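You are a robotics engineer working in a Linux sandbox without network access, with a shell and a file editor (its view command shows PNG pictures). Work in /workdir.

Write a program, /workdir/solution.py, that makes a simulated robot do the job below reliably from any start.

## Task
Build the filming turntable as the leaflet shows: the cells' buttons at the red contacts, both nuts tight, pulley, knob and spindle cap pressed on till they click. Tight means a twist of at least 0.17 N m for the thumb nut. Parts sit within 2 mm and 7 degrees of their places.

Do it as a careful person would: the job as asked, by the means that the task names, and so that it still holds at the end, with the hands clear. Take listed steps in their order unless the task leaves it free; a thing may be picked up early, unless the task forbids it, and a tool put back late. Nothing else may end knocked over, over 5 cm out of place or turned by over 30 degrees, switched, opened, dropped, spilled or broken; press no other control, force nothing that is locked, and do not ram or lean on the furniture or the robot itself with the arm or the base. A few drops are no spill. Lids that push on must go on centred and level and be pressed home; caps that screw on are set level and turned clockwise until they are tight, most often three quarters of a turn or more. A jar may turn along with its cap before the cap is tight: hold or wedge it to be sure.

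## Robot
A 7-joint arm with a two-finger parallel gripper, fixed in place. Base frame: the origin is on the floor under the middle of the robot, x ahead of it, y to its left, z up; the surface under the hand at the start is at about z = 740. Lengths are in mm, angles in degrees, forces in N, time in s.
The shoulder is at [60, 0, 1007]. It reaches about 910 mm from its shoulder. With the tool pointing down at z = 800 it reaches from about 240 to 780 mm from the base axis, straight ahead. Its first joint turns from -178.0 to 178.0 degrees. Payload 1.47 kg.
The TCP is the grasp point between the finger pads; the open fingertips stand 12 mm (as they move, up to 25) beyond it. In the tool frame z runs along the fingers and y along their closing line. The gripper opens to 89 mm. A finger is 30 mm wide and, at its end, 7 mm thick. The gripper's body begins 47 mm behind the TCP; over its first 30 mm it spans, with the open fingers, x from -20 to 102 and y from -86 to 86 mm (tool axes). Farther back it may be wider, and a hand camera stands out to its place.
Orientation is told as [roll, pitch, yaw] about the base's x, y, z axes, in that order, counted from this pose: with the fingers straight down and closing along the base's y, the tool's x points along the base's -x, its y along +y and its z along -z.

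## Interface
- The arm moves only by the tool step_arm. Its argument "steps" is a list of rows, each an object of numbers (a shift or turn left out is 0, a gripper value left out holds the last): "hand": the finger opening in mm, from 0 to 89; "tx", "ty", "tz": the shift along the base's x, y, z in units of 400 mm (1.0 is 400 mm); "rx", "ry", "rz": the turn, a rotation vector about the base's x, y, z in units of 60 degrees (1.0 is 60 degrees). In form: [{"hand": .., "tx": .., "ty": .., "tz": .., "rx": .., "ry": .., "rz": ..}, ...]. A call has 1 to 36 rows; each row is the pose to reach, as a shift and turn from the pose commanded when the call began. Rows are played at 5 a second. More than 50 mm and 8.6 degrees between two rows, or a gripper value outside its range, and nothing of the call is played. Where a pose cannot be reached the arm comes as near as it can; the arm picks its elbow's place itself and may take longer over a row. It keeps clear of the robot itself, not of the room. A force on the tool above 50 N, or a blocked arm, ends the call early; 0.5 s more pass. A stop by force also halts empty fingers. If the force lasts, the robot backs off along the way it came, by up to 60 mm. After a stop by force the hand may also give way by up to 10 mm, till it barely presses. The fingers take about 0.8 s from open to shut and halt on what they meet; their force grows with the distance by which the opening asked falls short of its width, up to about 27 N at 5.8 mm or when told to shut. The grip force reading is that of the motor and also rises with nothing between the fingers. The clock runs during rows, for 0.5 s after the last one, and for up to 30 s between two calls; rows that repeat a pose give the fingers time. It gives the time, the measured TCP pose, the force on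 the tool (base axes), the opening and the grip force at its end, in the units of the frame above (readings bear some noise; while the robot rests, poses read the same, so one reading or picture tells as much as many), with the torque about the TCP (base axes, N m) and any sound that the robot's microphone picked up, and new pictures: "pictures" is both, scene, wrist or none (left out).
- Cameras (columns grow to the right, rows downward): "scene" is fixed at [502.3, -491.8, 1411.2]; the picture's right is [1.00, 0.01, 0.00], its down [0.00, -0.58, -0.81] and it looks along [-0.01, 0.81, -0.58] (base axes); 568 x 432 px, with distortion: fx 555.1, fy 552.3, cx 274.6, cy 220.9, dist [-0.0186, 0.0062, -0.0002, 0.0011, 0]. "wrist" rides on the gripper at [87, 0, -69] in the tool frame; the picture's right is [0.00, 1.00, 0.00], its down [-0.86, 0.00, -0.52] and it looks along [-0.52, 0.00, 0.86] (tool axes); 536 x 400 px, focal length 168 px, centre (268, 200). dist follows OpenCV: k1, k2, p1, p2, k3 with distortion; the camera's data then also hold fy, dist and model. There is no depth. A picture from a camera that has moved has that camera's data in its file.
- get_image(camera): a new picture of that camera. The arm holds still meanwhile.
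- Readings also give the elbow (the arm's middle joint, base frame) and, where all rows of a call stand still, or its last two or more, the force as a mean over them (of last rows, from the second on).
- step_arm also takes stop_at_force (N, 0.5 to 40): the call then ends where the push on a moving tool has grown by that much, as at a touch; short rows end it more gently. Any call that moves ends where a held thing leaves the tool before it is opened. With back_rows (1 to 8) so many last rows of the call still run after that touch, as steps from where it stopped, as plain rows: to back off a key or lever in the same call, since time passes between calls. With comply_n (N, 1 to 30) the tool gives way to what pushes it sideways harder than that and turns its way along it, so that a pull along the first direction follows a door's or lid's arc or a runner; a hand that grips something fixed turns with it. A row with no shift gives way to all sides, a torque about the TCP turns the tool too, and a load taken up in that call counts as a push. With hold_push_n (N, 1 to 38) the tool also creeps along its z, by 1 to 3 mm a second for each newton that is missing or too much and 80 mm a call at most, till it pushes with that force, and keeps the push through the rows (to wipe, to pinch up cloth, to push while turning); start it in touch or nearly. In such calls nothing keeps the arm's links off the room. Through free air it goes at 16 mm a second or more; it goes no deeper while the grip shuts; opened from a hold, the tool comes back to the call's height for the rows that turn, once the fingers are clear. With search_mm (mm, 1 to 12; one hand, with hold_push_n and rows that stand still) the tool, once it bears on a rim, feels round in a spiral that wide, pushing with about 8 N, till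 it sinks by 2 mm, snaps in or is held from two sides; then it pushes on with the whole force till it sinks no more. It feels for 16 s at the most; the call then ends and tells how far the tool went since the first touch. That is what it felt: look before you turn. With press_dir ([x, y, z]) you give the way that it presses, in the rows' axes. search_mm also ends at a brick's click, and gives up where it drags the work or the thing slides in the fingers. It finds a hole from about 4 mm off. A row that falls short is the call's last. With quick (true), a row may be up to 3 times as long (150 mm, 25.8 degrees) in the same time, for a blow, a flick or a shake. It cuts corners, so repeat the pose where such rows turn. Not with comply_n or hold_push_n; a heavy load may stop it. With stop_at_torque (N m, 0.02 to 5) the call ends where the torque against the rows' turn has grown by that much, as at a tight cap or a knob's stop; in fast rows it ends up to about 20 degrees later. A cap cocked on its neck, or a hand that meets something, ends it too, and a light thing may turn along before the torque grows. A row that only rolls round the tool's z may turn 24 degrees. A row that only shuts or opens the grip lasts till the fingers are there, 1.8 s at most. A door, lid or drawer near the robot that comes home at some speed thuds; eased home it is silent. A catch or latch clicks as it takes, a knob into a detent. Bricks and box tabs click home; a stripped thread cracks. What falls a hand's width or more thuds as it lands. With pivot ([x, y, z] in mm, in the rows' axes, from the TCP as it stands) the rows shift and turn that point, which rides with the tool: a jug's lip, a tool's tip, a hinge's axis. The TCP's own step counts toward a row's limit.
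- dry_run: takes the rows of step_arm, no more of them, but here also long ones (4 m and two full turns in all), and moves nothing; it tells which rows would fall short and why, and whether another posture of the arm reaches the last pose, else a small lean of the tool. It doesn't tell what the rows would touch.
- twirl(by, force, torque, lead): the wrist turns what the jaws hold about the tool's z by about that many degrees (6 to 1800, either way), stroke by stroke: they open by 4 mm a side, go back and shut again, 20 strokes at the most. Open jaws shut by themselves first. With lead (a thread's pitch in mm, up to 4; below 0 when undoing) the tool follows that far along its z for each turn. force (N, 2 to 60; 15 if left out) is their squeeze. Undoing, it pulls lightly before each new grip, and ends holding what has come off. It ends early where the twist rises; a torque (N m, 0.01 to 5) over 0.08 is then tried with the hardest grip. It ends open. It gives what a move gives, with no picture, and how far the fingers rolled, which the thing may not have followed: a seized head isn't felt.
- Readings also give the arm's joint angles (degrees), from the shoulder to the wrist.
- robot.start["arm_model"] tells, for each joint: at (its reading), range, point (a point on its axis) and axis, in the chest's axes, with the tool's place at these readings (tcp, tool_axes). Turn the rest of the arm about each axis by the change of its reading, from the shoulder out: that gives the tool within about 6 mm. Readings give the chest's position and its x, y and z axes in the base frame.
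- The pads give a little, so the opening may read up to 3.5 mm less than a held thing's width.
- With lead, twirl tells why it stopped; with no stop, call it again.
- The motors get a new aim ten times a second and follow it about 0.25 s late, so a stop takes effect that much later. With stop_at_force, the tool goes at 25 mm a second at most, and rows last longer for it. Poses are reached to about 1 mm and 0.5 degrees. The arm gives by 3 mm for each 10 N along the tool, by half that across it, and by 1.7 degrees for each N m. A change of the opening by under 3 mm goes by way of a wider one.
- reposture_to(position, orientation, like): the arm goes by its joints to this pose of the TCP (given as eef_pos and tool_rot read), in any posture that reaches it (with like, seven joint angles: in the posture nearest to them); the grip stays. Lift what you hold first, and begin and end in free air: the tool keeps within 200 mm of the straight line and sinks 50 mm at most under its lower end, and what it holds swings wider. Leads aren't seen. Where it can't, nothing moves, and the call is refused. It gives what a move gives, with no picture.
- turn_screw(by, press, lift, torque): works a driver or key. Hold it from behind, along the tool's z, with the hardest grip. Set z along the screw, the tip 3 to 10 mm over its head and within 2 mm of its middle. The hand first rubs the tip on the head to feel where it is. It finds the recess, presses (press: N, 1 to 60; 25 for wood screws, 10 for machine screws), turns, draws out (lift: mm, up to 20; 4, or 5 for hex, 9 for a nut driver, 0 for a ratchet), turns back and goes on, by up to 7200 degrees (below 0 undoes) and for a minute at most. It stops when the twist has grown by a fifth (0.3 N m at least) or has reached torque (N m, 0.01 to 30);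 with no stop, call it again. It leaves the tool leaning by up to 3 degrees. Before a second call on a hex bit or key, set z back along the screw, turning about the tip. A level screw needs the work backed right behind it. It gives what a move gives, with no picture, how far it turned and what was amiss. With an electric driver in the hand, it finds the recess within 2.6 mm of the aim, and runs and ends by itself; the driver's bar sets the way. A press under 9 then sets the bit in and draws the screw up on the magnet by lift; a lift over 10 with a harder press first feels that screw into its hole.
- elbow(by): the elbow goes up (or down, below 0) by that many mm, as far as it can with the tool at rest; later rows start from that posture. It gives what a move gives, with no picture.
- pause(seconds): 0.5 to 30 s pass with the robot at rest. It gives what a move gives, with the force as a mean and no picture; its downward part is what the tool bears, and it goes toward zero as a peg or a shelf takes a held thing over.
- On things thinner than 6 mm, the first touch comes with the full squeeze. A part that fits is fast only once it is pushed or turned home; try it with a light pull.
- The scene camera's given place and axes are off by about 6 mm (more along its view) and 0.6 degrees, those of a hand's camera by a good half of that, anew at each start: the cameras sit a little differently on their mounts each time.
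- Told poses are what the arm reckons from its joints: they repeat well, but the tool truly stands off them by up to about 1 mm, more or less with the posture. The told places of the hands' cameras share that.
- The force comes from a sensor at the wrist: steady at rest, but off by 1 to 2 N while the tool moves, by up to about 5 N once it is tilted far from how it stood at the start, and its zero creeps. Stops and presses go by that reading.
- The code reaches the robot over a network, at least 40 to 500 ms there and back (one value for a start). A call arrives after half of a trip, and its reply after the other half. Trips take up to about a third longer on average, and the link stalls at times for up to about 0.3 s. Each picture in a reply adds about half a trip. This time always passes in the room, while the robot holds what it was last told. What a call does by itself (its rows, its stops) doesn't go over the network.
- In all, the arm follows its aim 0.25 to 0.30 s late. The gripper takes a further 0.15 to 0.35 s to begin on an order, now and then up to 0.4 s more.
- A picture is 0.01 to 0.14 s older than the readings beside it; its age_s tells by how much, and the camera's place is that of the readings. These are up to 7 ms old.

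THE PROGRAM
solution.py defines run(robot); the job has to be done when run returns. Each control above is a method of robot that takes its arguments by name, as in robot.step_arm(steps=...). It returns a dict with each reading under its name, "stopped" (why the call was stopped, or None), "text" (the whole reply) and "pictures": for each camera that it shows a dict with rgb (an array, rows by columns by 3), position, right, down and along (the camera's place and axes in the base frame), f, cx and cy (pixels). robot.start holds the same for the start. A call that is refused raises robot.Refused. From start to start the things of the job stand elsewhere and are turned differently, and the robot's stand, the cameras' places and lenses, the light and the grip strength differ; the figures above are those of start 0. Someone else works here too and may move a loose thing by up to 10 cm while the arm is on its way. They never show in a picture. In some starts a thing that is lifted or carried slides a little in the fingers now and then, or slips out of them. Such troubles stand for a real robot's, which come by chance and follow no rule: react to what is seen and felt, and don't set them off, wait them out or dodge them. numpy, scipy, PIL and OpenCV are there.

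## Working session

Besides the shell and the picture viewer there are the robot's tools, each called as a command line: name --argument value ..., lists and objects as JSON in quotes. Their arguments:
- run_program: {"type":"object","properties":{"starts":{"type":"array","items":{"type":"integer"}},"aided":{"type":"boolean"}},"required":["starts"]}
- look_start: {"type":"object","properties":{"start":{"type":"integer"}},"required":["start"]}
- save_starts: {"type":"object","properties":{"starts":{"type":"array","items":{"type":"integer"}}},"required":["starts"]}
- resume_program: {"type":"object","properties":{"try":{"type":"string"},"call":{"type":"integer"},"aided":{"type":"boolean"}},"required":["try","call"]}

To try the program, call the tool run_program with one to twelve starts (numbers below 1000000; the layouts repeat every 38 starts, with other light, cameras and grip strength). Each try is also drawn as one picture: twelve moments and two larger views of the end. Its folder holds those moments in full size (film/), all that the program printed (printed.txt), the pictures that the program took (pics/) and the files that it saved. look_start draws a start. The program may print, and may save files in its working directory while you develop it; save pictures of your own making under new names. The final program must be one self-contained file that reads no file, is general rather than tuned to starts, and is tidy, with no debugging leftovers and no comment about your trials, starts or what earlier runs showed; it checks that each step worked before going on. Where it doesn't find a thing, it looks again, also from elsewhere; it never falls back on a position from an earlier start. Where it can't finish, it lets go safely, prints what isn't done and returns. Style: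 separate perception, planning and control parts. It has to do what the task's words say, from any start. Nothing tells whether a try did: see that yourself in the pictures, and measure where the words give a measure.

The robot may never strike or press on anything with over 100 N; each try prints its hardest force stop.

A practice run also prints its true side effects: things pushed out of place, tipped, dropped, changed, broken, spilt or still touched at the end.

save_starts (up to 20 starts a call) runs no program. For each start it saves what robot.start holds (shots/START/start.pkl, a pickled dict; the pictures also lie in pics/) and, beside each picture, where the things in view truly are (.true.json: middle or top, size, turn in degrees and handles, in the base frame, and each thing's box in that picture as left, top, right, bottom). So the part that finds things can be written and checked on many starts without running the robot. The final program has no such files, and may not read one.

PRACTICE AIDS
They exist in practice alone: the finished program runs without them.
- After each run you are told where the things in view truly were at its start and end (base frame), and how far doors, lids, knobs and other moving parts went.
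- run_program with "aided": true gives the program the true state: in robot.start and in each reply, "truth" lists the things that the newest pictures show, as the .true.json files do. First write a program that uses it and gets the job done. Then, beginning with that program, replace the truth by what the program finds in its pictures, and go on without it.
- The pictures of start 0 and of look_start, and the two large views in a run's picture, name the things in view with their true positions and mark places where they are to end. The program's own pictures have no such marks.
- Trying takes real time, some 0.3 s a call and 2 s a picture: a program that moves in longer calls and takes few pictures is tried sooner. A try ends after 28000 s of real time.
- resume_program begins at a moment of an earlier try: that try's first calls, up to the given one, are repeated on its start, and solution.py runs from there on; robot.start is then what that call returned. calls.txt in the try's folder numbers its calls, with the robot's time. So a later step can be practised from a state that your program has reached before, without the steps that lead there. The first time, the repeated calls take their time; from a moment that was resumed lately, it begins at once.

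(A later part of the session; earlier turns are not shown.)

run_program --starts '[153,154,158,159,165,168,169,171,175,179,180,183]' --aided true

```text
start 153: the program ran to its end; ended at 1157 s after 394 calls; force stops 0; side effects: none; picture: runs/027_start153/film.png
truly, at the start (base frame, mm): turntable base middle [573.0, 293.0, 773.0], turned -94.0 degrees; small motor middle [386.0, 193.0, 752.0], turned -112.0 degrees; idler wheel middle [427.0, 280.0, 747.0], turned 59.0 degrees; thrust bearing middle [457.0, 436.0, 744.0], turned -103.0 degrees; drive wheel middle [370.0, 500.0, 748.0], turned -88.0 degrees; steel ball middle [418.0, -94.0, 748.0], turned 87.0 degrees; steel ball middle [673.0, 5.0, 748.0], turned -111.0 degrees; steel ball middle [413.0, 74.0, 748.0], turned 128.0 degrees; steel ball middle [705.0, 19.0, 748.0], turned -176.0 degrees; cell cover middle [617.0, 50.0, 759.0], turned -89.0 degrees; control board middle [391.0, -29.0, 751.0], turned 115.0 degrees; turntable platter middle [527.0, 574.0, 747.0], turned -105.0 degrees; walnut riser middle [385.0, 586.0, 757.0], turned -150.0 degrees; drive pulley middle [461.0, 211.0, 746.0], turned 162.0 degrees; teal cell middle [508.0, 90.0, 757.0], turned -89.0 degrees; teal cell middle [510.0, 6.0, 757.0], turned -89.0 degrees
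truly, at the end (base frame, mm): turntable base middle [572.0, 293.0, 773.0], turned -94.0 degrees; cell cover middle [601.0, 216.0, 777.0], turned -94.0 degrees; control board middle [529.0, 215.0, 769.0], turned -94.0 degrees; turntable platter middle [575.0, 345.0, 791.0], turned -108.0 degrees; walnut riser middle [576.0, 345.0, 806.0], turned -167.0 degrees; teal cell middle [587.0, 218.0, 763.0], turned -94.0 degrees; thumb nut middle [605.0, 261.0, 785.0], turned 85.0 degrees; thumb nut middle [599.0, 173.0, 785.0], turned -44.0 degrees; speed knob middle [529.0, 215.0, 779.0], turned -46.0 degrees; turntable leaflet middle [768.0, 310.0, 873.0], turned -90.0 degrees; parts rest middle [549.0, 49.0, 748.0], turned -89.0 degrees
The turntable is built.

start 154: the program ran to its end; ended at 1199 s after 381 calls; force stops 0; side effects: none; picture: runs/027_start154/film.png
truly, at the start (base frame, mm): turntable base middle [446.0, 468.0, 773.0], turned -46.0 degrees; small motor middle [307.0, 310.0, 752.0], turned -5.0 degrees; idler wheel middle [271.0, 537.0, 747.0], turned 75.0 degrees; thrust bearing middle [321.0, 437.0, 744.0], turned -126.0 degrees; drive wheel middle [169.0, 543.0, 748.0], turned 84.0 degrees; steel ball middle [521.0, 556.0, 748.0], turned 55.0 degrees; steel ball middle [674.0, 167.0, 748.0], turned -50.0 degrees; steel ball middle [479.0, 230.0, 748.0], turned 157.0 degrees; steel ball middle [455.0, 184.0, 748.0], turned 119.0 degrees; cell cover middle [667.0, 356.0, 759.0], turned -45.0 degrees; control board middle [438.0, 295.0, 751.0], turned 86.0 degrees; turntable platter middle [264.0, 722.0, 747.0], turned -42.0 degrees; walnut riser middle [90.0, 628.0, 757.0], turned -62.0 degrees; drive pulley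 middle [329.0, 386.0, 746.0], turned -113.0 degrees; teal cell middle [561.0, 309.0, 757.0], turned -45.0 degrees; teal cell middle [620.0, 249.0, 757.0], turned -45.0 degrees
truly, at the end (base frame, mm): turntable base middle [446.0, 468.0, 773.0], turned -46.0 degrees; small motor middle [452.0, 460.0, 762.0], turned 135.0 degrees; cell cover middle [522.0, 438.0, 777.0], turned -47.0 degrees; control board middle [474.0, 383.0, 769.0], turned -46.0 degrees; turntable platter middle [410.0, 506.0, 791.0], turned -58.0 degrees; walnut riser middle [409.0, 506.0, 806.0], turned -94.0 degrees; drive pulley middle [452.0, 460.0, 773.0], turned -38.0 degrees; teal cell middle [511.0, 428.0, 763.0], turned -46.0 degrees; thumb nut middle [491.0, 470.0, 785.0], turned 16.0 degrees; thumb nut middle [552.0, 406.0, 785.0], turned -44.0 degrees; speed knob middle [474.0, 383.0, 779.0], turned 172.0 degrees; turntable leaflet middle [604.0, 653.0, 873.0], turned -45.0 degrees; parts rest middle [619.0, 307.0, 748.0], turned -45.0 degrees
Trying again: the drive wheel has left the fingers
The turntable is built.

start 158: the program ran to its end; ended at 3406 s after 966 calls; force stops 0; side effects: none; picture: runs/027_start158/film.png
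truly, at the start (base frame, mm): turntable base middle [378.0, 449.0, 773.0], turned -46.0 degrees; small motor middle [571.0, 33.0, 752.0], turned -80.0 degrees; idler wheel middle [127.0, 519.0, 747.0], turned 145.0 degrees; thrust bearing middle [255.0, 405.0, 744.0], turned -119.0 degrees; drive wheel middle [61.0, 442.0, 748.0], turned -13.0 degrees; steel ball middle [125.0, 380.0, 748.0], turned 143.0 degrees; steel ball middle [394.0, 227.0, 748.0], turned 53.0 degrees; steel ball middle [664.0, 286.0, 748.0], turned 32.0 degrees; steel ball middle [479.0, 114.0, 748.0], turned 0.0 degrees; cell cover middle [596.0, 285.0, 759.0], turned -45.0 degrees; control board middle [503.0, 307.0, 759.0], turned 70.0 degrees; turntable platter middle [224.0, 605.0, 747.0], turned -43.0 degrees; walnut riser middle [78.0, 637.0, 757.0], turned 139.0 degrees; drive pulley middle [387.0, 291.0, 746.0], turned 81.0 degrees; teal cell middle [490.0, 238.0, 757.0], turned -45.0 degrees; teal cell middle [549.0, 179.0, 757.0], turned -45.0 degrees
truly, at the end (base frame, mm): turntable base middle [377.0, 448.0, 773.0], turned -46.0 degrees; small motor middle [384.0, 441.0, 762.0], turned 134.0 degrees; idler wheel middle [369.0, 456.0, 774.0], turned -170.0 degrees; drive wheel middle [340.0, 486.0, 775.0], turned -44.0 degrees; steel ball middle [396.0, 486.0, 776.0], turned 113.0 degrees; steel ball middle [394.0, 227.0, 748.0], turned 53.0 degrees; steel ball middle [341.0, 542.0, 776.0], turned 98.0 degrees; steel ball middle [285.0, 487.0, 776.0], turned 43.0 degrees; cell cover middle [453.0, 419.0, 777.0], turned 134.0 degrees; control board middle [406.0, 365.0, 769.0], turned -46.0 degrees; turntable platter middle [224.0, 605.0, 747.0], turned -43.0 degrees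; walnut riser middle [78.0, 637.0, 757.0], turned 139.0 degrees; drive pulley middle [384.0, 441.0, 773.0], turned 170.0 degrees; teal cell middle [443.0, 409.0, 763.0], turned -46.0 degrees; thumb nut middle [484.0, 388.0, 785.0], turned 152.0 degrees; thumb nut middle [423.0, 451.0, 785.0], turned -87.0 degrees
Trying again: the fingers did not close on the motor as they should
Trying again: the arm fell short of a pose
Trying again: the arm fell short of a pose
Trying again: the ball is not to be found
Trying again: the ball is no longer where it was
Trying again: the ball is not to be found
Trying again: the ball is not to be found
Trying again: the ball is not to be found
Trying again: the ball is not to be found
Trying again: the ball is not to be found
Trying again: the ball is not to be found
Trying again: the ball is not to be found
Trying again: the ball is not to be found
Stopped, as the attempts are used up. Not fitted: ball, platter, spindle cap, riser

start 159: the program ran to its end; ended at 1261 s after 397 calls; force stops 0; side effects: none; picture: runs/027_start159/film.png
truly, at the start (base frame, mm): turntable base middle [389.0, 467.0, 773.0], turned -39.0 degrees; small motor middle [249.0, 425.0, 752.0], turned -110.0 degrees; idler wheel middle [227.0, 360.0, 747.0], turned -8.0 degrees; thrust bearing middle [407.0, 166.0, 744.0], turned -152.0 degrees; drive wheel middle [126.0, 501.0, 748.0], turned 59.0 degrees; steel ball middle [315.0, 344.0, 748.0], turned 88.0 degrees; steel ball middle [493.0, 159.0, 761.0], turned -169.0 degrees; steel ball middle [697.0, 387.0, 748.0], turned -57.0 degrees; steel ball middle [662.0, 209.0, 748.0], turned -67.0 degrees; cell cover middle [626.0, 344.0, 759.0], turned -50.0 degrees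; control board middle [622.0, 122.0, 751.0], turned 1.0 degrees; turntable platter middle [190.0, 627.0, 747.0], turned -44.0 degrees; walnut riser middle [34.0, 582.0, 757.0], turned 58.0 degrees; drive pulley middle [291.0, 373.0, 746.0], turned 171.0 degrees; teal cell middle [515.0, 307.0, 757.0], turned -50.0 degrees; teal cell middle [569.0, 243.0, 757.0], turned -50.0 degrees
truly, at the end (base frame, mm): turntable base middle [389.0, 467.0, 773.0], turned -39.0 degrees; small motor middle [397.0, 460.0, 762.0], turned -39.0 degrees; cell cover middle [468.0, 448.0, 777.0], turned -38.0 degrees; control board middle [427.0, 388.0, 769.0], turned -39.0 degrees; turntable platter middle [348.0, 501.0, 791.0], turned -53.0 degrees; walnut riser middle [348.0, 502.0, 806.0], turned 34.0 degrees; drive pulley middle [397.0, 460.0, 773.0], turned -107.0 degrees; teal cell middle [459.0, 436.0, 763.0], turned -39.0 degrees; thumb nut middle [503.0, 420.0, 785.0], turned -42.0 degrees; thumb nut middle [434.0, 475.0, 785.0], turned -67.0 degrees; speed knob middle [427.0, 388.0, 779.0], turned 29.0 degrees; turntable leaflet middle [564.0, 631.0, 873.0], turned -46.0 degrees; parts rest middle [573.0, 301.0, 748.0], turned -50.0 degrees
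Trying again: the fingers did not close on the thrust bearing as they should
The turntable is built.

start 165: the program ran to its end; ended at 1170 s after 371 calls; force stops 0; side effects: none; picture: runs/027_start165/film.png
truly, at the start (base frame, mm): turntable base middle [510.0, 378.0, 773.0], turned -49.0 degrees; small motor middle [448.0, 145.0, 752.0], turned -160.0 degrees; idler wheel middle [346.0, 270.0, 747.0], turned -110.0 degrees; thrust bearing middle [494.0, 188.0, 744.0], turned -32.0 degrees; drive wheel middle [331.0, 362.0, 748.0], turned 13.0 degrees; steel ball middle [368.0, 201.0, 748.0], turned 42.0 degrees; steel ball middle [524.0, 73.0, 748.0], turned -14.0 degrees; steel ball middle [547.0, 176.0, 748.0], turned 122.0 degrees; steel ball middle [803.0, 135.0, 748.0], turned -148.0 degrees; cell cover middle [738.0, 214.0, 759.0], turned -45.0 degrees; control board middle [614.0, -4.0, 751.0], turned 114.0 degrees; turntable platter middle [311.0, 572.0, 747.0], turned 82.0 degrees; walnut riser middle [137.0, 432.0, 757.0], turned -31.0 degrees; drive pulley middle [416.0, 317.0, 746.0], turned 48.0 degrees; teal cell middle [631.0, 167.0, 757.0], turned -45.0 degrees; teal cell middle [691.0, 108.0, 757.0], turned -45.0 degrees
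truly, at the end (base frame, mm): turntable base middle [510.0, 378.0, 773.0], turned -49.0 degrees; cell cover middle [586.0, 345.0, 777.0], turned -49.0 degrees; control board middle [534.0, 293.0, 769.0], turned -49.0 degrees; turntable platter middle [476.0, 418.0, 791.0], turned 63.0 degrees; walnut riser middle [477.0, 418.0, 806.0], turned -65.0 degrees; teal cell middle [574.0, 336.0, 764.0], turned -49.0 degrees; thumb nut middle [556.0, 378.0, 785.0], turned -27.0 degrees; thumb nut middle [614.0, 312.0, 785.0], turned -110.0 degrees; speed knob middle [534.0, 293.0, 779.0], turned 155.0 degrees; turntable leaflet middle [674.0, 512.0, 873.0], turned -45.0 degrees; parts rest middle [690.0, 166.0, 748.0], turned -45.0 degrees
The turntable is built.

start 168: the program ran to its end; ended at 1135 s after 369 calls; force stops 0; side effects: none; picture: runs/027_start168/film.png
truly, at the start (base frame, mm): turntable base middle [418.0, 473.0, 773.0], turned -44.0 degrees; small motor middle [396.0, 221.0, 752.0], turned -10.0 degrees; idler wheel middle [57.0, 569.0, 747.0], turned 87.0 degrees; thrust bearing middle [232.0, 448.0, 744.0], turned -116.0 degrees; drive wheel middle [134.0, 464.0, 748.0], turned -18.0 degrees; steel ball middle [672.0, 189.0, 748.0], turned -86.0 degrees; steel ball middle [337.0, 280.0, 748.0], turned 127.0 degrees; steel ball middle [711.0, 315.0, 748.0], turned -26.0 degrees; steel ball middle [501.0, 243.0, 756.0], turned 89.0 degrees; cell cover middle [632.0, 320.0, 759.0], turned -45.0 degrees; control board middle [395.0, 302.0, 751.0], turned -45.0 degrees; turntable platter middle [255.0, 642.0, 747.0], turned -51.0 degrees; walnut riser middle [95.0, 624.0, 757.0], turned -52.0 degrees; drive pulley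 middle [300.0, 431.0, 746.0], turned 15.0 degrees; teal cell middle [525.0, 273.0, 757.0], turned -45.0 degrees; teal cell middle [585.0, 214.0, 757.0], turned -45.0 degrees
truly, at the end (base frame, mm): turntable base middle [418.0, 473.0, 773.0], turned -44.0 degrees; small motor middle [424.0, 466.0, 762.0], turned 135.0 degrees; cell cover middle [495.0, 445.0, 777.0], turned -44.0 degrees; control board middle [449.0, 390.0, 769.0], turned -44.0 degrees; turntable platter middle [380.0, 509.0, 791.0], turned -65.0 degrees; walnut riser middle [380.0, 509.0, 806.0], turned -81.0 degrees; teal cell middle [485.0, 435.0, 763.0], turned -44.0 degrees; thumb nut middle [463.0, 477.0, 785.0], turned 158.0 degrees; thumb nut middle [526.0, 415.0, 785.0], turned -157.0 degrees; speed knob middle [449.0, 390.0, 779.0], turned 166.0 degrees; turntable leaflet middle [554.0, 635.0, 873.0], turned -45.0 degrees; parts rest middle [583.0, 272.0, 748.0], turned -45.0 degrees
The turntable is built.

start 169: the program ran to its end; ended at 1300 s after 371 calls; force stops 0; side effects: none; picture: runs/027_start169/film.png
truly, at the start (base frame, mm): turntable base middle [444.0, 386.0, 773.0], turned -47.0 degrees; small motor middle [442.0, 146.0, 752.0], turned -119.0 degrees; idler wheel middle [218.0, 642.0, 747.0], turned 164.0 degrees; thrust bearing middle [427.0, 207.0, 744.0], turned 27.0 degrees; drive wheel middle [162.0, 389.0, 748.0], turned -77.0 degrees; steel ball middle [714.0, -43.0, 748.0], turned -53.0 degrees; steel ball middle [399.0, 214.0, 748.0], turned 151.0 degrees; steel ball middle [668.0, 67.0, 748.0], turned -49.0 degrees; steel ball middle [624.0, 318.0, 748.0], turned 180.0 degrees; cell cover middle [657.0, 224.0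, 759.0], turned -43.0 degrees; control board middle [726.0, 273.0, 751.0], turned 32.0 degrees; turntable platter middle [294.0, 556.0, 747.0], turned -43.0 degrees; walnut riser middle [125.0, 507.0, 757.0], turned 156.0 degrees; drive pulley middle [299.0, 343.0, 746.0], turned -164.0 degrees; teal cell middle [552.0, 175.0, 757.0], turned -43.0 degrees; teal cell middle [613.0, 117.0, 757.0], turned -43.0 degrees
truly, at the end (base frame, mm): turntable base middle [444.0, 387.0, 773.0], turned -47.0 degrees; small motor middle [450.0, 380.0, 762.0], turned -48.0 degrees; idler wheel middle [436.0, 394.0, 774.0], turned -139.0 degrees; drive wheel middle [407.0, 426.0, 775.0], turned -94.0 degrees; steel ball middle [714.0, -43.0, 748.0], turned -53.0 degrees; steel ball middle [410.0, 481.0, 776.0], turned 164.0 degrees; steel ball middle [668.0, 67.0, 748.0], turned -49.0 degrees; steel ball middle [463.0, 423.0, 776.0], turned -43.0 degrees; cell cover middle [519.0, 355.0, 777.0], turned -47.0 degrees; control board middle [470.0, 303.0, 769.0], turned -47.0 degrees; turntable platter middle [294.0, 556.0, 747.0], turned -43.0 degrees; walnut riser middle [125.0, 507.0, 757.0], turned 156.0 degrees; drive pulley middle [450.0, 380.0, 773.0], turned -92.0 degrees; teal cell middle [508.0, 346.0, 763.0], turned -47.0 degrees; thumb nut middle [489.0, 388.0, 785.0], turned -104.0 degrees; thumb nut middle [549.0, 323.0, 785.0], turned 15.0 degrees
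Trying again: the thrust bearing has left the fingers
Trying again: the fingers met something above the ball
Trying again: the ball is no longer where it was
Trying again: the fingers met something above the ball
Trying again: the ball is no longer where it was
Trying again: the ball is no longer where it was
Trying again: the fingers met something above the ball
Stopped, as the attempts are used up. Not fitted: ball, ball, platter, spindle cap, riser

start 171: the program ran to its end; ended at 1254 s after 397 calls; force stops 0; side effects: none; picture: runs/027_start171/film.png
truly, at the start (base frame, mm): turntable base middle [455.0, 519.0, 773.0], turned -40.0 degrees; small motor middle [255.0, 457.0, 752.0], turned 34.0 degrees; idler wheel middle [332.0, 360.0, 747.0], turned -148.0 degrees; thrust bearing middle [308.0, 413.0, 744.0], turned -157.0 degrees; drive wheel middle [203.0, 595.0, 748.0], turned -130.0 degrees; steel ball middle [582.0, 393.0, 756.0], turned 37.0 degrees; steel ball middle [360.0, 391.0, 748.0], turned -54.0 degrees; steel ball middle [733.0, 295.0, 748.0], turned -120.0 degrees; steel ball middle [490.0, 228.0, 748.0], turned 108.0 degrees; cell cover middle [654.0, 349.0, 759.0], turned -42.0 degrees; control board middle [405.0, 261.0, 751.0], turned 134.0 degrees; turntable platter middle [293.0, 692.0, 747.0], turned -43.0 degrees; walnut riser middle [112.0, 667.0, 757.0], turned -49.0 degrees; drive pulley middle [365.0, 455.0, 746.0], turned -133.0 degrees; teal cell middle [550.0, 296.0, 757.0], turned -42.0 degrees; teal cell middle [612.0, 240.0, 757.0], turned -42.0 degrees
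truly, at the end (base frame, mm): turntable base middle [454.0, 517.0, 773.0], turned -41.0 degrees; small motor middle [462.0, 511.0, 762.0], turned 138.0 degrees; cell cover middle [533.0, 494.0, 777.0], turned -41.0 degrees; control board middle [489.0, 436.0, 769.0], turned -41.0 degrees; turntable platter middle [414.0, 552.0, 791.0], turned -54.0 degrees; walnut riser middle [414.0, 552.0, 806.0], turned -75.0 degrees; drive pulley middle [462.0, 511.0, 773.0], turned -54.0 degrees; teal cell middle [523.0, 484.0, 763.0], turned -41.0 degrees; thumb nut middle [566.0, 466.0, 785.0], turned 142.0 degrees; thumb nut middle [500.0, 524.0, 785.0], turned 126.0 degrees; speed knob middle [489.0, 436.0, 779.0], turned 146.0 degrees; turntable leaflet middle [619.0, 643.0, 873.0], turned -46.0 degrees; parts rest middle [608.0, 298.0, 748.0], turned -42.0 degrees
The turntable is built.

start 175: the program ran to its end; ended at 1178 s after 404 calls; force stops 0; side effects: none; picture: runs/027_start175/film.png
truly, at the start (base frame, mm): turntable base middle [373.0, 426.0, 773.0], turned -45.0 degrees; small motor middle [472.0, 93.0, 752.0], turned -171.0 degrees; idler wheel middle [117.0, 416.0, 747.0], turned 93.0 degrees; thrust bearing middle [248.0, 312.0, 744.0], turned -70.0 degrees; drive wheel middle [114.0, 520.0, 748.0], turned -135.0 degrees; steel ball middle [458.0, 489.0, 748.0], turned 125.0 degrees; steel ball middle [675.0, 339.0, 748.0], turned -175.0 degrees; steel ball middle [290.0, 211.0, 748.0], turned 140.0 degrees; steel ball middle [286.0, 399.0, 748.0], turned -48.0 degrees; cell cover middle [613.0, 248.0, 759.0], turned -51.0 degrees; control board middle [673.0, 154.0, 755.0], turned -167.0 degrees; turntable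 platter middle [224.0, 586.0, 747.0], turned -45.0 degrees; walnut riser middle [163.0, 465.0, 757.0], turned -44.0 degrees; drive pulley middle [243.0, 399.0, 746.0], turned -38.0 degrees; teal cell middle [503.0, 212.0, 757.0], turned -51.0 degrees; teal cell middle [556.0, 147.0, 757.0], turned -51.0 degrees
truly, at the end (base frame, mm): turntable base middle [373.0, 425.0, 773.0], turned -45.0 degrees; cell cover middle [449.0, 398.0, 777.0], turned 134.0 degrees; control board middle [403.0, 342.0, 769.0], turned -45.0 degrees; turntable platter middle [336.0, 463.0, 791.0], turned -59.0 degrees; walnut riser middle [336.0, 463.0, 806.0], turned -59.0 degrees; thumb nut middle [419.0, 428.0, 785.0], turned 17.0 degrees; thumb nut middle [481.0, 366.0, 785.0], turned -36.0 degrees; speed knob middle [403.0, 342.0, 779.0], turned 113.0 degrees; turntable leaflet middle [544.0, 582.0, 873.0], turned -45.0 degrees; parts rest middle [560.0, 205.0, 748.0], turned -51.0 degrees
Trying again: the motor met something above its seat
The turntable is built.

start 179: the program ran to its end; ended at 1125 s after 382 calls; force stops 0; side effects: none; picture: runs/027_start179/film.png
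truly, at the start (base frame, mm): turntable base middle [441.0, 401.0, 773.0], turned -46.0 degrees; small motor middle [177.0, 554.0, 752.0], turned -166.0 degrees; idler wheel middle [235.0, 449.0, 747.0], turned -115.0 degrees; thrust bearing middle [129.0, 615.0, 744.0], turned -32.0 degrees; drive wheel middle [155.0, 436.0, 748.0], turned 40.0 degrees; steel ball middle [724.0, 327.0, 748.0], turned -148.0 degrees; steel ball middle [477.0, 145.0, 748.0], turned 25.0 degrees; steel ball middle [559.0, 456.0, 748.0], turned -145.0 degrees; steel ball middle [412.0, 216.0, 748.0], turned -104.0 degrees; cell cover middle [676.0, 283.0, 759.0], turned -43.0 degrees; control board middle [719.0, 167.0, 755.0], turned 143.0 degrees; turntable platter middle [282.0, 616.0, 747.0], turned -133.0 degrees; walnut riser middle [84.0, 523.0, 757.0], turned -97.0 degrees; drive pulley middle [423.0, 155.0, 746.0], turned 24.0 degrees; teal cell middle [572.0, 232.0, 757.0], turned -43.0 degrees; teal cell middle [633.0, 175.0, 757.0], turned -43.0 degrees
truly, at the end (base frame, mm): turntable base middle [441.0, 401.0, 773.0], turned -47.0 degrees; small motor middle [447.0, 394.0, 762.0], turned -47.0 degrees; cell cover middle [518.0, 371.0, 777.0], turned -47.0 degrees; control board middle [468.0, 317.0, 769.0], turned -47.0 degrees; turntable platter middle [404.0, 440.0, 791.0], turned -149.0 degrees; walnut riser middle [405.0, 440.0, 806.0], turned -125.0 degrees; teal cell middle [506.0, 361.0, 763.0], turned -46.0 degrees; thumb nut middle [547.0, 339.0, 785.0], turned -58.0 degrees; thumb nut middle [487.0, 403.0, 785.0], turned -125.0 degrees; speed knob middle [468.0, 317.0, 779.0], turned 160.0 degrees; turntable leaflet middle [604.0, 582.0, 873.0],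 turned -45.0 degrees; parts rest middle [630.0, 233.0, 748.0], turned -43.0 degrees
The turntable is built.

start 180: the program ran to its end; ended at 1262 s after 431 calls; force stops 0; side effects: none; picture: runs/027_start180/film.png
truly, at the start (base frame, mm): turntable base middle [475.0, 439.0, 773.0], turned -47.0 degrees; small motor middle [225.0, 484.0, 752.0], turned 52.0 degrees; idler wheel middle [140.0, 614.0, 747.0], turned -172.0 degrees; thrust bearing middle [290.0, 449.0, 744.0], turned 147.0 degrees; drive wheel middle [139.0, 478.0, 748.0], turned -129.0 degrees; steel ball middle [557.0, 115.0, 748.0], turned -112.0 degrees; steel ball middle [384.0, 196.0, 748.0], turned 107.0 degrees; steel ball middle [476.0, 193.0, 748.0], turned 28.0 degrees; steel ball middle [457.0, 103.0, 748.0], turned -89.0 degrees; cell cover middle [677.0, 290.0, 759.0], turned -42.0 degrees; control board middle [351.0, 363.0, 751.0], turned 139.0 degrees; turntable platter middle [268.0, 664.0, 747.0], turned 45.0 degrees; walnut riser middle [346.0, 569.0, 757.0], turned 46.0 degrees; drive pulley middle [229.0, 350.0, 746.0], turned -109.0 degrees; teal cell middle [573.0, 237.0, 757.0], turned -42.0 degrees; teal cell middle [636.0, 181.0, 757.0], turned -42.0 degrees
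truly, at the end (base frame, mm): turntable base middle [475.0, 439.0, 773.0], turned -48.0 degrees; small motor middle [481.0, 431.0, 762.0], turned 132.0 degrees; cell cover middle [549.0, 408.0, 777.0], turned -48.0 degrees; control board middle [501.0, 353.0, 769.0], turned -48.0 degrees; turntable platter middle [439.0, 477.0, 791.0], turned 28.0 degrees; walnut riser middle [439.0, 477.0, 806.0], turned 43.0 degrees; drive pulley middle [481.0, 431.0, 773.0], turned -10.0 degrees; teal cell middle [539.0, 398.0, 763.0], turned -48.0 degrees; thumb nut middle [580.0, 375.0, 785.0], turned -54.0 degrees; thumb nut middle [520.0, 440.0, 785.0], turned -114.0 degrees; speed knob middle [501.0, 353.0, 779.0], turned 37.0 degrees; turntable leaflet middle [619.0, 575.0, 873.0], turned -44.0 degrees; parts rest middle [631.0, 239.0, 748.0], turned -42.0 degrees
Trying again: the motor met something above its seat
Trying again: the pulley is no longer where it was
The turntable is built.

start 183: the program ran to its end; ended at 1219 s after 384 calls; force stops 0; side effects: none; picture: runs/027_start183/film.png
truly, at the start (base frame, mm): turntable base middle [525.0, 379.0, 773.0], turned -45.0 degrees; small motor middle [205.0, 403.0, 752.0], turned 97.0 degrees; idler wheel middle [238.0, 346.0, 747.0], turned 52.0 degrees; thrust bearing middle [401.0, 229.0, 744.0], turned -163.0 degrees; drive wheel middle [317.0, 280.0, 748.0], turned -38.0 degrees; steel ball middle [545.0, 147.0, 748.0], turned -164.0 degrees; steel ball middle [473.0, 220.0, 748.0], turned 38.0 degrees; steel ball middle [519.0, 59.0, 748.0], turned 68.0 degrees; steel ball middle [790.0, 100.0, 748.0], turned 173.0 degrees; cell cover middle [730.0, 237.0, 759.0],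 turned -41.0 degrees; control board middle [598.0, 38.0, 751.0], turned -61.0 degrees; turntable platter middle [356.0, 542.0, 747.0], turned -37.0 degrees; walnut riser middle [167.0, 474.0, 757.0], turned -18.0 degrees; drive pulley middle [435.0, 262.0, 746.0], turned -101.0 degrees; teal cell middle [628.0, 183.0, 757.0], turned -41.0 degrees; teal cell middle [691.0, 128.0, 757.0], turned -41.0 degrees
truly, at the end (base frame, mm): turntable base middle [524.0, 379.0, 773.0], turned -45.0 degrees; small motor middle [531.0, 372.0, 762.0], turned -45.0 degrees; cell cover middle [602.0, 351.0, 777.0], turned -45.0 degrees; control board middle [555.0, 296.0, 769.0], turned -45.0 degrees; turntable platter middle [486.0, 416.0, 791.0], turned -51.0 degrees; walnut riser middle [487.0, 415.0, 806.0], turned -48.0 degrees; teal cell middle [591.0, 341.0, 763.0], turned -45.0 degrees; thumb nut middle [633.0, 320.0, 785.0], turned -103.0 degrees; thumb nut middle [570.0, 382.0, 785.0], turned 69.0 degrees; speed knob middle [555.0, 296.0, 779.0], turned 88.0 degrees; turntable leaflet middle [664.0, 522.0, 873.0], turned -45.0 degrees; parts rest middle [686.0, 186.0, 748.0], turned -41.0 degrees
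The turntable is built.
```

```bash
cd /workdir; tmp/sm.sh $(ls runs | grep ^027) | grep -v 'RAW out of reach, approached as far as the arm can: row 1$' | cut -c1-900
```

```text
### 027_start153 table 739.8  grip 27.6
  cover 199.9 call 58 | slide 4.25 0 0.88 still [0.53] best 5.0 -2
  thumb nut 238.0 call 72 | N2215:2s,32s,0s,0s stops4
  thumb nut 417.9 call 138 | N2204:26s,30s,0s,0s stops4
  ball 831.9 call 287 | ex[-0.54, 0.33, -0.43] 0.68/0.57
  ball 969.8 call 331 | ex[0.26, -0.7, -0.81] 0.78/0.63
  platter 1015.4 call 345 | d[0.02, 0.37, 3.4]
  riser 1109.0 call 377 | d[-0.7, 0.16, 10.1]
### 027_start154 table 740.0  grip 24.9
  thumb nut 248.2 call 68 | N2282:55s,51,28s,21s stops3
  thumb nut 415.9 call 117 | N2338:131s,51,8s,6s stops3
  drive wheel 783.2 call 238 | !! trouble the drive wheel has left the fingers call 245 ; LOST drive wheel from [169.12 541.88 740. ] at [169.3 541.8 793.8] call 249 [([271.0, 537.0, 747.0], 0), ([173.0, 542.0, 748.0], 0
  ball 943.5 call 293 | slide 10.0 0 0.16 still [-0.22] best 10.0  ; ex[0.21, 0.54, 0.22] 0.44/0.51
  ball 1031.7 call 321 | ex[0.31, -1.05, -2.39] 0.56/0.45
### 027_start158 table 740.5  grip 27.4
  cover 201.1 call 56 | RAW out of reach, approached as far as the arm can: row 1 ; ex[0.32, -0.87, -0.16] 0.18/0.16 ; ex[0.12, -0.83, -0.06] 0.26/0.26
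  thumb nut 255.4 call 74 | N2219:104s,37s,5s,4s stops4
  thumb nut 434.9 call 137 | N2207:32s,28s,0s,0s stops4
  motor 663.8 call 214 | not there [570.69 33.68 740.5 ] ; RAW out of reach, approached as far as the arm can: row 1 ; not there [298.27 197.15 765.5 ] ; not there [356.31 91.09 751.21] ; RAW out of reach, approached as far as the arm can: row 1 ; not there [260.32 195.64 765.5 ] ; RAW out of reach, approached as far as the arm can: row 1 ; move aside motor ; not there [617.86 -54.41 745.69] ; not there [525.45 -2.01 765.5 ] ; not there [794.62 264. 765.5 ] ; RAW out of reach, approached as far as the arm can: row 1 ; not there [570.66 33.4 740.5 ] ; not there [239.19 260.75 769.34] ; RAW out of reach, approached as far as the arm can: row 1 ; not there [609.42 -49.93 747.15] ; move aside motor ; stage 33.0 ; !! trouble the fingers did not close on the motor as they should call 305 ; RAW out of reach, approached as far as the arm can: row 1 ; LOST motor from [ 493.9 -185.71 765.5 ] at [ 
  pulley 1364.5 call 371 | d[-0.28, 1.17, 8.2] ; d[-0.28, 1.17, 8.2]
  ball 1489.0 call 415 | ex[0.13, 0.09, -0.21] 0.34/0.33
  ball 1534.5 call 430 | not there [393.35 227.11 740.5 ] ; not there [477.93 114.18 740.5 ] ; ex[0.25, -0.68, -1.62] 0.28/0.28
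  ball 1598.5 call 452 | RAW out of reach, approached as far as the arm can: row 1 ; not there [496.49 371.3 745.46] ; not there [393.48 227.23 740.5 ] ; not there [477.93 114.18 740.5 ] ; !! trouble the ball is not to be found call 491 ; RAW out of reach, approached as far as the arm can: row 1 ; RAW out of reach, approached as far as the arm can: row 1 ; not there [393.25 226.82 740.5 ] ; not there [478.37 113.65 740.5 ] ; not there [393.3 226.9 740.5] ; !! trouble the ball is no longer where it was call 539 ; not there [480.32 112. 740.5 ] ; not there [477.84 113.79 740.5 ] ; not there [393.22 226.98 740.5 ] ; !! trouble the ball is not to be found call 580 ; RAW out of reach, approached as far as the arm can: row 1 ; not there [477.75 113.74 740.5 ] ; not there [392.99 227.15 740.5 ] ; RAW out of reach, approached as far as the arm can: row 1 ; RAW out of reach, approached as far as 
  ball 2475.3 call 700 | RAW out of reach, approached as far as the arm can: row 1 ; not there [393.22 227.09 740.5 ] ; !! trouble the ball is not to be found call 733 ; RAW out of reach, approached as far as the arm can: row 1 ; RAW out of reach, approached as far as the arm can: row 1 ; RAW out of reach, approached as far as the arm can: row 1 ; RAW out of reach, approached as far as the arm can: row 1 ; RAW out of reach, approached as far as the arm can: row 1 ; RAW out of reach, approached as far as the arm can: row 1 ; RAW out of reach, approached as far as the arm can: row 1 ; RAW out of reach, approached as far as the arm can: row 1 ; not there [392.91 226.8 740.5 ] ; RAW out of reach, approached as far as the arm can: row 1 ; RAW out of reach, approached as far as the arm can: row 1 ; RAW out of reach, approached as far as the arm can: row 1 ; not there [392.98 226.9 740.5 ] ; RA
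### 027_start159 table 740.6  grip 23.8
  thumb nut 249.1 call 67 | N2248:36s,14s,51,9s stops3
  thumb nut 412.8 call 116 | move aside ball ; stage 0.5  ; N2210:48s,12s,1s,0s stops4
  thrust bearing 611.6 call 179 | !! trouble the fingers did not close on the thrust bearing as they should call 186 ; LOST thrust bearing from [406.86 166.47 740.6 ] at [406.8 166.6 766.7] call 189 [([482.0, 133.0, 744.0], 0)]
  motor 732.2 call 219 | d[-0.23, 0.56, 6.15]
  pulley 824.3 call 249 | d[-0.09, 1.0, 7.92] ; d[-0.09, 1.0, 7.92] ; d[1.34, 0.35, 0.02]S ; d[1.34, 0.35, 0.02]S ; d[1.43, 0.56, 0.02]S
  riser 1205.0 call 379 | RAW out of reach, approached as far as the arm can: row 1 ; d[0.18, 0.62, 10.3] ; d[-0.73, 2.72, 0.2]
### 027_start165 table 741.1  grip 23.1
  cell 158.9 call 38 | d[-0.26, 0.36, 2.1]
  thumb nut 249.0 call 69 | N2198:37s,13s,0s,0s stops4
  thumb nut 401.3 call 118 | N2253:35s,18s,52,8s stops3
  ball 950.6 call 296 | ex[-0.06, -0.87, -1.24] 0.66/0.55
  ball 996.5 call 310 | ex[-0.13, -0.64, -0.49] 0.65/0.51
### 027_start168 table 740.3  grip 27.5
  cell 79.7 call 22 | d[0.08, 1.35, -0.1]S ; d[0.08, 1.49, 0.0]S
  cell 157.0 call 38 | d[-0.06, 1.44, 0.06]S
  thumb nut 244.2 call 68 | N2210:164s,47s,17s,0s stops4
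  thumb nut 399.6 call 115 | N2190:27s,14s,0s,0s stops4
  ball 878.9 call 281 | ex[1.81, -0.11, 4.59] 0.41/0.37
  ball 926.9 call 295 | ex[0.09, -0.73, 0.08] 0.5/0.38
### 027_start169 table 740.3  grip 22.0
  cover 217.1 call 53 | slide 5.0 0 0.89 still [0.44] best 5.0 -2 
  thumb nut 263.0 call 67 | N2193:37s,7s,0s,0s stops4
  thumb nut 426.2 call 116 | N2251:46s,51,6s,0s stops3
  thrust bearing 596.0 call 165 | d[0.6, 0.3, 16.7] ; !! trouble the thrust bearing has left the fingers call 175 ; LOST thrust bearing from [426.51 207.77 740.3 ] at [407.8 425.9 801.4] call 185 [([408.0, 426.0, 762.0], 0)] ; !! in place [-0.69 -0.24 -0.83]
  control board 678.5 call 191 | move aside control board ; stage 5.31 ; slide 1.75 0 0.77 still [0.62] best 1.75 0 ; d[0.85, 0.54, -1.65]
  ball 1055.2 call 306 | slide 1.0 0 0.32 still [0.23] best 1.0 0 0
  ball 1106.2 call 320 | !! trouble the fingers met something above the ball call 325 ; !! trouble the ball is no longer where it was call 331 ; !! trouble the fingers met something above the ball call 339 ; !! trouble the ball is no longer where it was call 355 ; !! trouble the ball is no longer where it was call 361 ; !! trouble the fingers met something above the ball call 369
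### 027_start171 table 739.4  grip 28.2
  thumb nut 252.7 call 69 | slide 0.75 0 0.7 still [0.61] best 0.75 0  ; N2298:76s,51,23s,21s stops3
  thumb nut 458.4 call 140 | N2316:91s,51,24s,1s stops3
  thrust bearing 626.3 call 189 | d[0.34, -0.06, 21.1]
  control board 674.4 call 204 | RAW out of reach, approached as far as the arm can: row 1 ; ex[-0.44, -0.68, -0.33] 0.79/0.67
  motor 723.6 call 220 | d[-0.09, 0.76, 5.88]
  pulley 815.3 call 250 | d[0.35, 0.71, 7.8] ; d[0.35, 0.71, 7.8] ; d[0.48, 1.62, -0.4]S ; d[0.48, 1.62, -0.4]S ; d[0.56, 1.69, -0.4]S
  idler wheel 900.6 call 280 | slide 1.25 0 0.72 still [0.61] best 1.25 0 ; d[-0.56, 0.45, 14.35] ; d[0.48, 2.01, -1.25]
  ball 1037.3 call 323 | ex[0.18, -0.77, 0.1] 0.65/0.55
  spindle cap 1163.5 call 365 | d[0.01, 1.64, 2.1] ; d[0.21, 1.55, 0.8]S ; d[0.21, 1.55, 0.8]S
### 027_start175 table 741.3  grip 27.5
  thumb nut 243.4 call 72 | N2277:99s,20s,8s,5s stops4
  thumb nut 395.9 call 121 | N2218:43s,25s,1s,0s stops4
  control board 577.7 call 184 | move aside control board ; stage 3.38 ; slide 1.5 0 0.69 still [0.6] best 1.75 0 0 ; ex[-0.24, -0.97, -0.63] 0.79/0.65
  motor 655.7 call 212 | !! trouble the motor met something above its seat call 221 ; d[0.26, -0.07, 6.21]
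  ball 938.2 call 316 | slide 1.25 0 0.48 still [0.16] best 1.5 0  ; ex[0.28, -0.44, -1.05] 0.62/0.52
  ball 979.6 call 330 | slide 1.0 0 0.82 still [0.68] best 1.75 0  ; ex[0.14, -0.85, -0.8] 0.67/0.49
### 027_start179 table 739.9  grip 27.9
  thumb nut 233.9 call 67 | N2212:24s,32s,3s,0s stops4
  thumb nut 382.1 call 116 | N2217:32s,34s,1s,0s stops4
  control board 565.6 call 179 | move aside control board ; stage 3.56
  riser 1081.4 call 366 | slide 3.0 0 0.88 still [0.55] best 3.0 0 0
### 027_start180 table 740.3  grip 27.6
  thumb nut 244.7 call 68 | N2228:68s,51,3s,0s stops3
  thumb nut 445.1 call 147 | N2187:30s,8s,0s,0s stops4
  control board 632.6 call 210 | slide 1.75 0 0.76 still [0.6] best 1.75 0  ; peck [0.9 0. 0. ] 5.25 ; peck [0.45 0.78 0. ] 5.15 ; peck [-0.45 0.78 0. ] 5.15 ; d[-0.85, 0.65, -1.85]
  motor 691.0 call 231 | !! trouble the motor met something above its seat call 240 ; d[0.29, 0.58, 5.95] ; d[-1.38, -0.06, -1.15]
  pulley 820.1 call 278 | !! trouble the pulley is no longer where it was call 281 ; not there [229.83 349.51 740.3 ]
  ball 1009.6 call 343 | slide 1.75 0 0.33 still [0.24] best 1.75 0 ; ex[0.44, -0.58, -0.73] 0.49/0.35
  ball 1053.5 call 357 | ex[-0.26, -0.88, -1.61] 0.57/0.44
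  ball 1093.6 call 371 | ex[0.3, -0.83, -0.78] 0.53/0.4
### 027_start183 table 740.3  grip 28.0
  cell 82.4 call 22 | slide 2.75 0 0.72 still [0.56] best 2.25 -
  thumb nut 250.8 call 68 | N2240:75s,51,7s,5s stops3
  thumb nut 445.6 call 131 | N2200:26s,28s,0s,0s stops4
  motor 693.0 call 208 | d[0.48, 0.17, 6.0]
  ball 956.5 call 295 | slide 0.75 0 0.49 still [0.39] best 0.75 0 ; ex[-0.45, -0.59, -0.73] 0.61/0.45
  ball 999.7 call 309 | ex[0.09, -0.81, -0.98] 0.53/0.37
```

```bash
cd /workdir; export OMP_NUM_THREADS=1 OPENBLAS_NUM_THREADS=1; grep -v '^     ' runs/027_start158/log.txt | cut -c1-220 | head -110; cat tmp/v7.py; cat tmp/c1.py | head -40
```

```text
table 740.5 base [377.02 448.58 740.5 ] -45.66 0.68 mount [ 3.77 -2.21  6.26] [np.float64(0.67), np.float64(0.69), np.float64(0.7), np.float64(0.66), np.float64(0.61), np.float64(0.66), np.float64(0.63)]
  fixtures [('leaflet', array([468.  , 505.36, 740.5 ]), np.float64(0.82)), ('tray', array([547.51, 236.95, 740.5 ]), np.float64(0.54))]
  found platter 0 [(array([223.08, 605.25, 740.5 ]), np.float64(0.78), 0)]
  found riser 0 [(array([ 77.1 , 637.18, 740.5 ]), np.float64(0.74), 0)]
  found drive wheel 0 [(array([ 60.61, 441.37, 740.5 ]), np.float64(0.88), 0)]
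  found cover 0 [(array([595.18, 285.06, 757.5 ]), np.float64(0.68), 0)]
  found cell 0 [(array([489.8 , 238.94, 748.5 ]), np.float64(0.7), 0), (array([548.85, 179.57, 748.5 ]), np.float64(0.67), 0)]
  found control board 0 [(array([502.19, 307.64, 748.5 ]), np.float64(0.69), 0)]
  found idler wheel 0 [(array([126.89, 518.81, 740.5 ]), np.float64(0.84), 0)]
  found knob 0 [(array([294.99, 272.69, 740.5 ]), np.float64(0.84), 0)]
  found thumb nut 0 [(array([411.87, 127.62, 740.5 ]), np.float64(0.75), 0), (array([264.31, 229.32, 740.5 ]), np.float64(0.69), 0)]
  found thrust bearing 0 [(array([254.39, 405.3 , 740.5 ]), np.float64(0.74), 0)]
  found spindle cap 0 [(array([128.72, 409.13, 740.5 ]), np.float64(0.75), 0)]
  found pulley 0 [(array([386.72, 291.22, 740.5 ]), np.float64(0.66), 0)]
  found motor 0 [(array([570.69,  33.68, 740.5 ]), np.float64(0.41), 0)]
  found ball 0 [(array([663.07, 286.25, 740.5 ]), np.float64(0.52), 0), (array([393.35, 227.11, 740.5 ]), np.float64(0.48), 0), (array([477.93, 114.18, 740.5 ]), np.float64(0.42), 0), (array([124.53, 380.04, 740.5 ]), np
== cell 78.6 call 23
  seen cell [548.03 178.53 748.5 ] [-0.83 -1.05  0.  ] 0.71 0
  seen cell [489.71 238.2  748.5 ] [-0.09 -0.74  0.  ] 0.64 0
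  plan 2.76 [491.31  29.   779.32  -0.     0.   -75.33] [590.2   46.79 785.32   0.     0.   -92.45] [-0.    0.   30.82] 18
  last look 0.79 0.75
  TRUTH teal cell [ 0.35  0.03 -0.52] yaw 2 tilt 11
  gripped [ 0.28 -0.31 -0.12] width 18.0 18
  slide 0.0 0 0.79 still [0.79] best 0.0 0 0.79
  TRUTH teal cell [-0.11  0.14 -0.22] yaw 0 tilt 8
  shows base [0.61 0.71] [0.18 0.31 0.  ]
  base [-0.    0.05 -0.04] 0.02 [0.69 0.65 0.42]
  depth [0.03 0.75 5.9 ] []
  depth [0.1  0.82 0.2 ] ['snap']
  depth [0.17 0.89 0.2 ] ['snap']
  resync 7.22
  base [-0.07  0.04 -0.39] -0.1 [0.64 0.73]
  examined [-0.09  0.25  0.12] -0.5 score 0.8 nominal 0.81
  TRUTH teal cell [ 0.83  0.62 -0.52] yaw 0 tilt 8
== cell 155.8 call 40
  seen cell [548.27 177.91 748.5 ] [ 0.25 -0.62  0.  ] 0.58 0
  plan 4.99 [519.68  20.02 780.82  -0.     0.   -64.55] [556.01  46.95 786.31  11.99  -0.56 -92.69] [-0.   -0.   32.32] 18
  last look 0.78 0.77
  TRUTH teal cell [-0.24  1.39 -0.52] yaw -1 tilt 11
  gripped [-0.15  0.42 -0.72] width 18.0 18
  slide 0.0 0 0.77 still [0.77] best 0.0 -2 0.77
  TRUTH teal cell [  0.8   23.21 -34.06] yaw 0 tilt 8
  TRUTH teal cell [ 1.06 -0.13 -0.58] yaw 0 tilt 3
  shows base [0.65 0.59] [-0.18 -0.87  0.  ]
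  base [ 0.01 -0.02 -0.39] -0.02 [0.67 0.69 0.35]
  depth [0.15 1.27 5.69] []
  depth [ 0.22  1.06 -0.01] ['snap']
  depth [0.15 1.13 0.09] ['snap']
  resync 6.31
  base [ 0.09 -0.29 -0.34] 0.04 [0.62 0.76]
  examined [-0.56 -0.11  0.95] 0.1 score 0.77 nominal 0.77
  TRUTH teal cell [ 0.55 30.04 -0.52] yaw 0 tilt 9
  TRUTH teal cell [ 0.21  1.04 -0.52] yaw 0 tilt 3
== cover 201.1 call 56
  seen control board [502.74 307.18 748.5 ] [ 0.54 -0.46  0.  ] 0.62 0
  seen cover [595.55 284.73 757.5 ] [ 0.37 -0.32  0.  ] 0.17 0
  plan 1.33 [606.54  28.   774.66   0.     0.   -72.97] [575.3   46.84 792.66   0.     0.    87.45] [-0.   -0.   17.16] 54
  last look 0.92 0.93
  TRUTH cell cover [ 0.17 -0.49 -0.5 ] yaw 180 tilt 0
  gripped [-0.04 -0.18  0.94] width 54.0 54
  slide 0.0 0 0.77 still [0.77] best 0.75 0 0.78
  TRUTH cell cover [-0.1  -0.59 -1.  ] yaw 180 tilt 0
  shows base [0.67 0.96] [0.32 0.32 0.  ]
  base [ 0.05  0.02 -0.44] 0.0 [0.63 0.77 0.66]
  depth [0.32 0.33 0.  ] []
  base [-0.13  0.44 -0.6 ] 0.07 [0.67 0.69]
  examined [ 0.32 -0.87 -0.16] -0.0 score 0.18 nominal 0.16
  TRUTH cell cover [ 1.17 -0.46 -0.5 ] yaw 180 tilt 0
  base [ 0.18  0.03 -0.46] -0.05 [0.72 0.68]
  examined [ 0.12 -0.83 -0.06] 0.1 score 0.26 nominal 0.26
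  TRUTH cell cover [ 1.04 -0.55 -0.5 ] yaw 180 tilt 0
== thumb nut 255.4 call 74
  seen thumb nut [411.84 127.1  740.5 ] [-0.04 -0.53  0.  ] 0.7 0
  plan 0.89 [374.09  19.86 767.13   0.     0.    -4.86] [579.37  51.21 806.13   0.     0.   113.09] [ 0.   -0.   26.63] 25
  last look 0.89 0.85
  gripped [-0.53 -0.52 -0.34] width 24.4 25
  slide 0.0 0 0.69 still [0.69] best 0.0 0 0.69
  shows base [0.76 0.97] [-0.34 -0.01  0.  ]
  base [-0.09  0.01 -0.42] -0.0 [0.71 0.68 0.73]
  depth [0.53 0.71 5.8 ] []
  strokes -30 75 20.0
  stroke 0.0 0.0 74.8 -0.01 [ 0.2  0.  -0.5] 
  pull [ 1.9  2.7 -5.6] 0.6
  stroke 74.8 -30.0 75.1 -0.03 [-0.2  0.8 -0.3] 
  stroke 179.9 -30.1 75.2 0.01 [-0.3  1.  -0.2] 
  stroke 285.2 -30.2 75.3 0.02 [ 0.2  0.8 -0.2] 
  stroke 390.7 -30.0 75.4 -0.01 [-0.1  0.7 -0.2] 
  stroke 496.1 -29.9 75.1 -0.04 [ 0.2  0.9 -0.2] 
  stroke 601.1 -30.0 75.1 0.01 [ 0.   0.8 -0.2] 
  stroke 706.2 -30.1 75.0 -0.02 [0.2 0.5 0.1] 
  stroke 811.3 -30.0 75.0 -0.02 [ 0.6  1.4 -2.3] 
  stroke 916.3 -30.2 75.1 -0.04 [-0.8  0.   1.8] 
  stroke 1021.6 -29.8 75.1 -0.03 [ 0.1  1.  -0.2] 
  stroke 1126.5 -30.2 75.1 -0.03 [-0.1  0.8 -0.7] 
  stroke 1231.8 -29.9 74.8 -0.03 [ 0.4  1.3 -0.5] 
  stroke 1336.5 -30.0 75.3 -0.02 [-3.6  0.6 -0.4] 
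  stroke 1441.8 -29.9 75.0 -0.04 [-0.5  0.4 -0.7] 
  stroke 1546.7 -30.0 75.0 -0.04 [-1.8 -0.1 -0.3] 
  stroke 1651.7 -30.1 75.1 -0.04 [-0.4  0.6 -0.5] 
  stroke 1756.9 -30.3 75.1 -0.02 [-2.2  0.2  0. ] 
  stroke 1862.3 -29.9 75.1 0.01 [-2.5  1.6 -0.7] 
  stroke 1967.3 -29.8 75.1 0.01 [-1.9  0.3 -0.2] 
  stroke 2072.2 -30.2 73.9 -0.1 [-2.1  0.7 -0.9] stopped in row 9: the torque grew by the
  stroke 2176.3 22.6 60.0 -0.07 [-0.8  0.1 -0.7] stopped in row 27: the torque grew by th
  stroke 2213.7 22.5 28.1 -0.02 [-0.3  0.2 -0.6] stopped in row 5: the torque grew by the
  stroke 2219.3 23.0 27.7 -0.08 [-0.1  0.2 -0.6] stopped in row 4: the torque grew by the
  base [-0.04 -0.31 -0.35] 0.0 [0.74 0.72]
  examined [-0.01 -0.21 -0.7 ] -0.0 score 0.62 nominal 0.63
== thumb nut 434.9 call 137
  seen thumb nut [264.36 228.85 740.5 ] [ 0.05 -0.47  0.  ] 0.71 0
import sys; sys.path.insert(0,'.')
from tmp.c1 import *
def crops(items,half,n=240,cols=6,gain=1.0):
    ims=[]
    for run,at,ps in items:
        st=pickle.load(open(sorted(glob.glob(f'runs/{run}/state*.pkl'))[-1],'rb')); paths=sorted(glob.glob(f'runs/{run}/pics/*_wrist.png'))
        for k in ps:
            v=pic_view(paths[k],st['mount']); im=zoom(v,np.array(at,float),half,n,gain=gain); cv2.putText(im,'%s P%d'%(run[9:],k),(5,18),0,.5,(0,255,255),1); ims.append(im)
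    cv2.imwrite('tmp/o.png',grid(ims,min(cols,len(ims))))
if __name__=='__main__': crops(eval(sys.argv[1]),*map(eval,sys.argv[2:]))
import sys,re; sys.path.insert(0,'.')
from dev import *
def run_views(run,mount,upto=None):
    paths=sorted(glob.glob(f'runs/{run}/pics/*_wrist.png')); W={}
    for l in open(f'runs/{run}/log.txt'):
        m=re.match(r'\s+[\d.]+ P(\d+) .* w ([\d.]+)',l)
        if m: W[int(m[1])]=float(m[2])
    return {k:pic_view(p,mount,W.get(k,89)) for k,p in enumerate(paths[:upto])}
if __name__=='__main__':
  for run,upto in (('017_start0',36),('017_start21',30),('017_start8',30)):
    st,things,loose=state(run,0); V=run_views(run,st['mount'].copy(),upto); base=st['base']
    print(run,mvals(st['mount']))
    for k,v in V.items():
        if v.shows(apply(base,BASE.edges[::10,0])).mean()<.45 or norm(v.pose[:3,3]-base[:3,3])>260: continue
        p=fit(BASE,search(BASE,base,[v],(3,3,2,0,0,1),rounds=4),[v],(3,3,3,0,0,1))
        q=fit(BASE,p,[v],(3,3,3,1,1,1))
        print(k,stance(v.tool).round(0),'d',p[:3,3]-base[:3,3],round(turn_between(base,p)[2],2),'| 6dof',q[:3,3]-base[:3,3],turn_between(base,q),round(assess(BASE,base,[v]).score,2),round(assess(BASE,q,[v]).score,2))
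```

```bash
cd /workdir; export OMP_NUM_THREADS=1 OPENBLAS_NUM_THREADS=1; awk '/^== cover/,/plan/' runs/027_start158/log.txt | cut -c1-100 | head; awk '/^== motor/,/not there/' runs/027_start158/log.txt | cut -c1-120 | head; awk '/^== ball 1534/,/not there/' runs/027_start158/log.txt | cut -c1-120 | head; cat > tmp/v9.py <<'E'
import sys,glob,cv2,numpy as np
run=sys.argv[1]; ks=list(map(int,sys.argv[2:]))
P=sorted(glob.glob(f'runs/{run}/pics/*_wrist.png'))
ims=[cv2.imread(P[k]) for k in ks]
for im,k in zip(ims,ks): cv2.putText(im,'P%d'%k,(5,18),0,.5,(0,255,255),1)
while len(ims)%2: ims.append(ims[0]*0)
cv2.imwrite('tmp/o.png',np.vstack([np.hstack(ims[i:i+2]) for i in range(0,len(ims),2)]))
E
```

```text
== cover 201.1 call 56
     204.8 P33 [534.4 212.8 825.6] w 88.8 0.0 F [ 0.   0.3 -0.4] T [-0.03  0.    0.  ] 
     206.9 P34 [502.9 272.9 825.7] w 88.8 0.0 F [-0.1  0.2 -0.4] T [-0.02 -0.02  0.  ] 
  seen control board [502.74 307.18 748.5 ] [ 0.54 -0.46  0.  ] 0.62 0
  seen cover [595.55 284.73 757.5 ] [ 0.37 -0.32  0.  ] 0.17 0
  plan 1.33 [606.54  28.   774.66   0.     0.   -72.97] [575.3   46.84 792.66   0.     0.    87.45] 
== motor 663.8 call 214
     668.3 P70 [485.4  -6.4 818.6] w 88.8 0.1 F [-0.2  0.5 -1. ] T [-0.07 -0.02 -0.02] 
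     670.5 P71 [481.2  61.2 818.7] w 88.8 0.0 F [-0.1  0.5 -1.2] T [-0.06 -0.02 -0.02] 
  seen motor [570.2   32.88 740.5 ] [-0.49 -0.8   0.  ] 0.28 0
  found motor 1 []
  not there [570.69  33.68 740.5 ]
== ball 1534.5 call 430
     1538.7 P214 [341.4 149.7 814.1] w 88.4 0.0 F [ 0.5  1.5 -1.4] T [-0.2   0.09 -0.02] 
     1540.8 P215 [302.7 205.5 813.6] w 88.4 0.0 F [ 0.3  1.5 -1.8] T [-0.21  0.05 -0.03] 
  seen ball [393.12 226.79 740.5 ] [-0.23 -0.32  0.  ] 0.03 0
  found ball 1 []
  not there [393.35 227.11 740.5 ]
```

```bash
cd /workdir; python tmp/v9.py 027_start158 33 34 70 71 214 215
```

```text
(no output)
```

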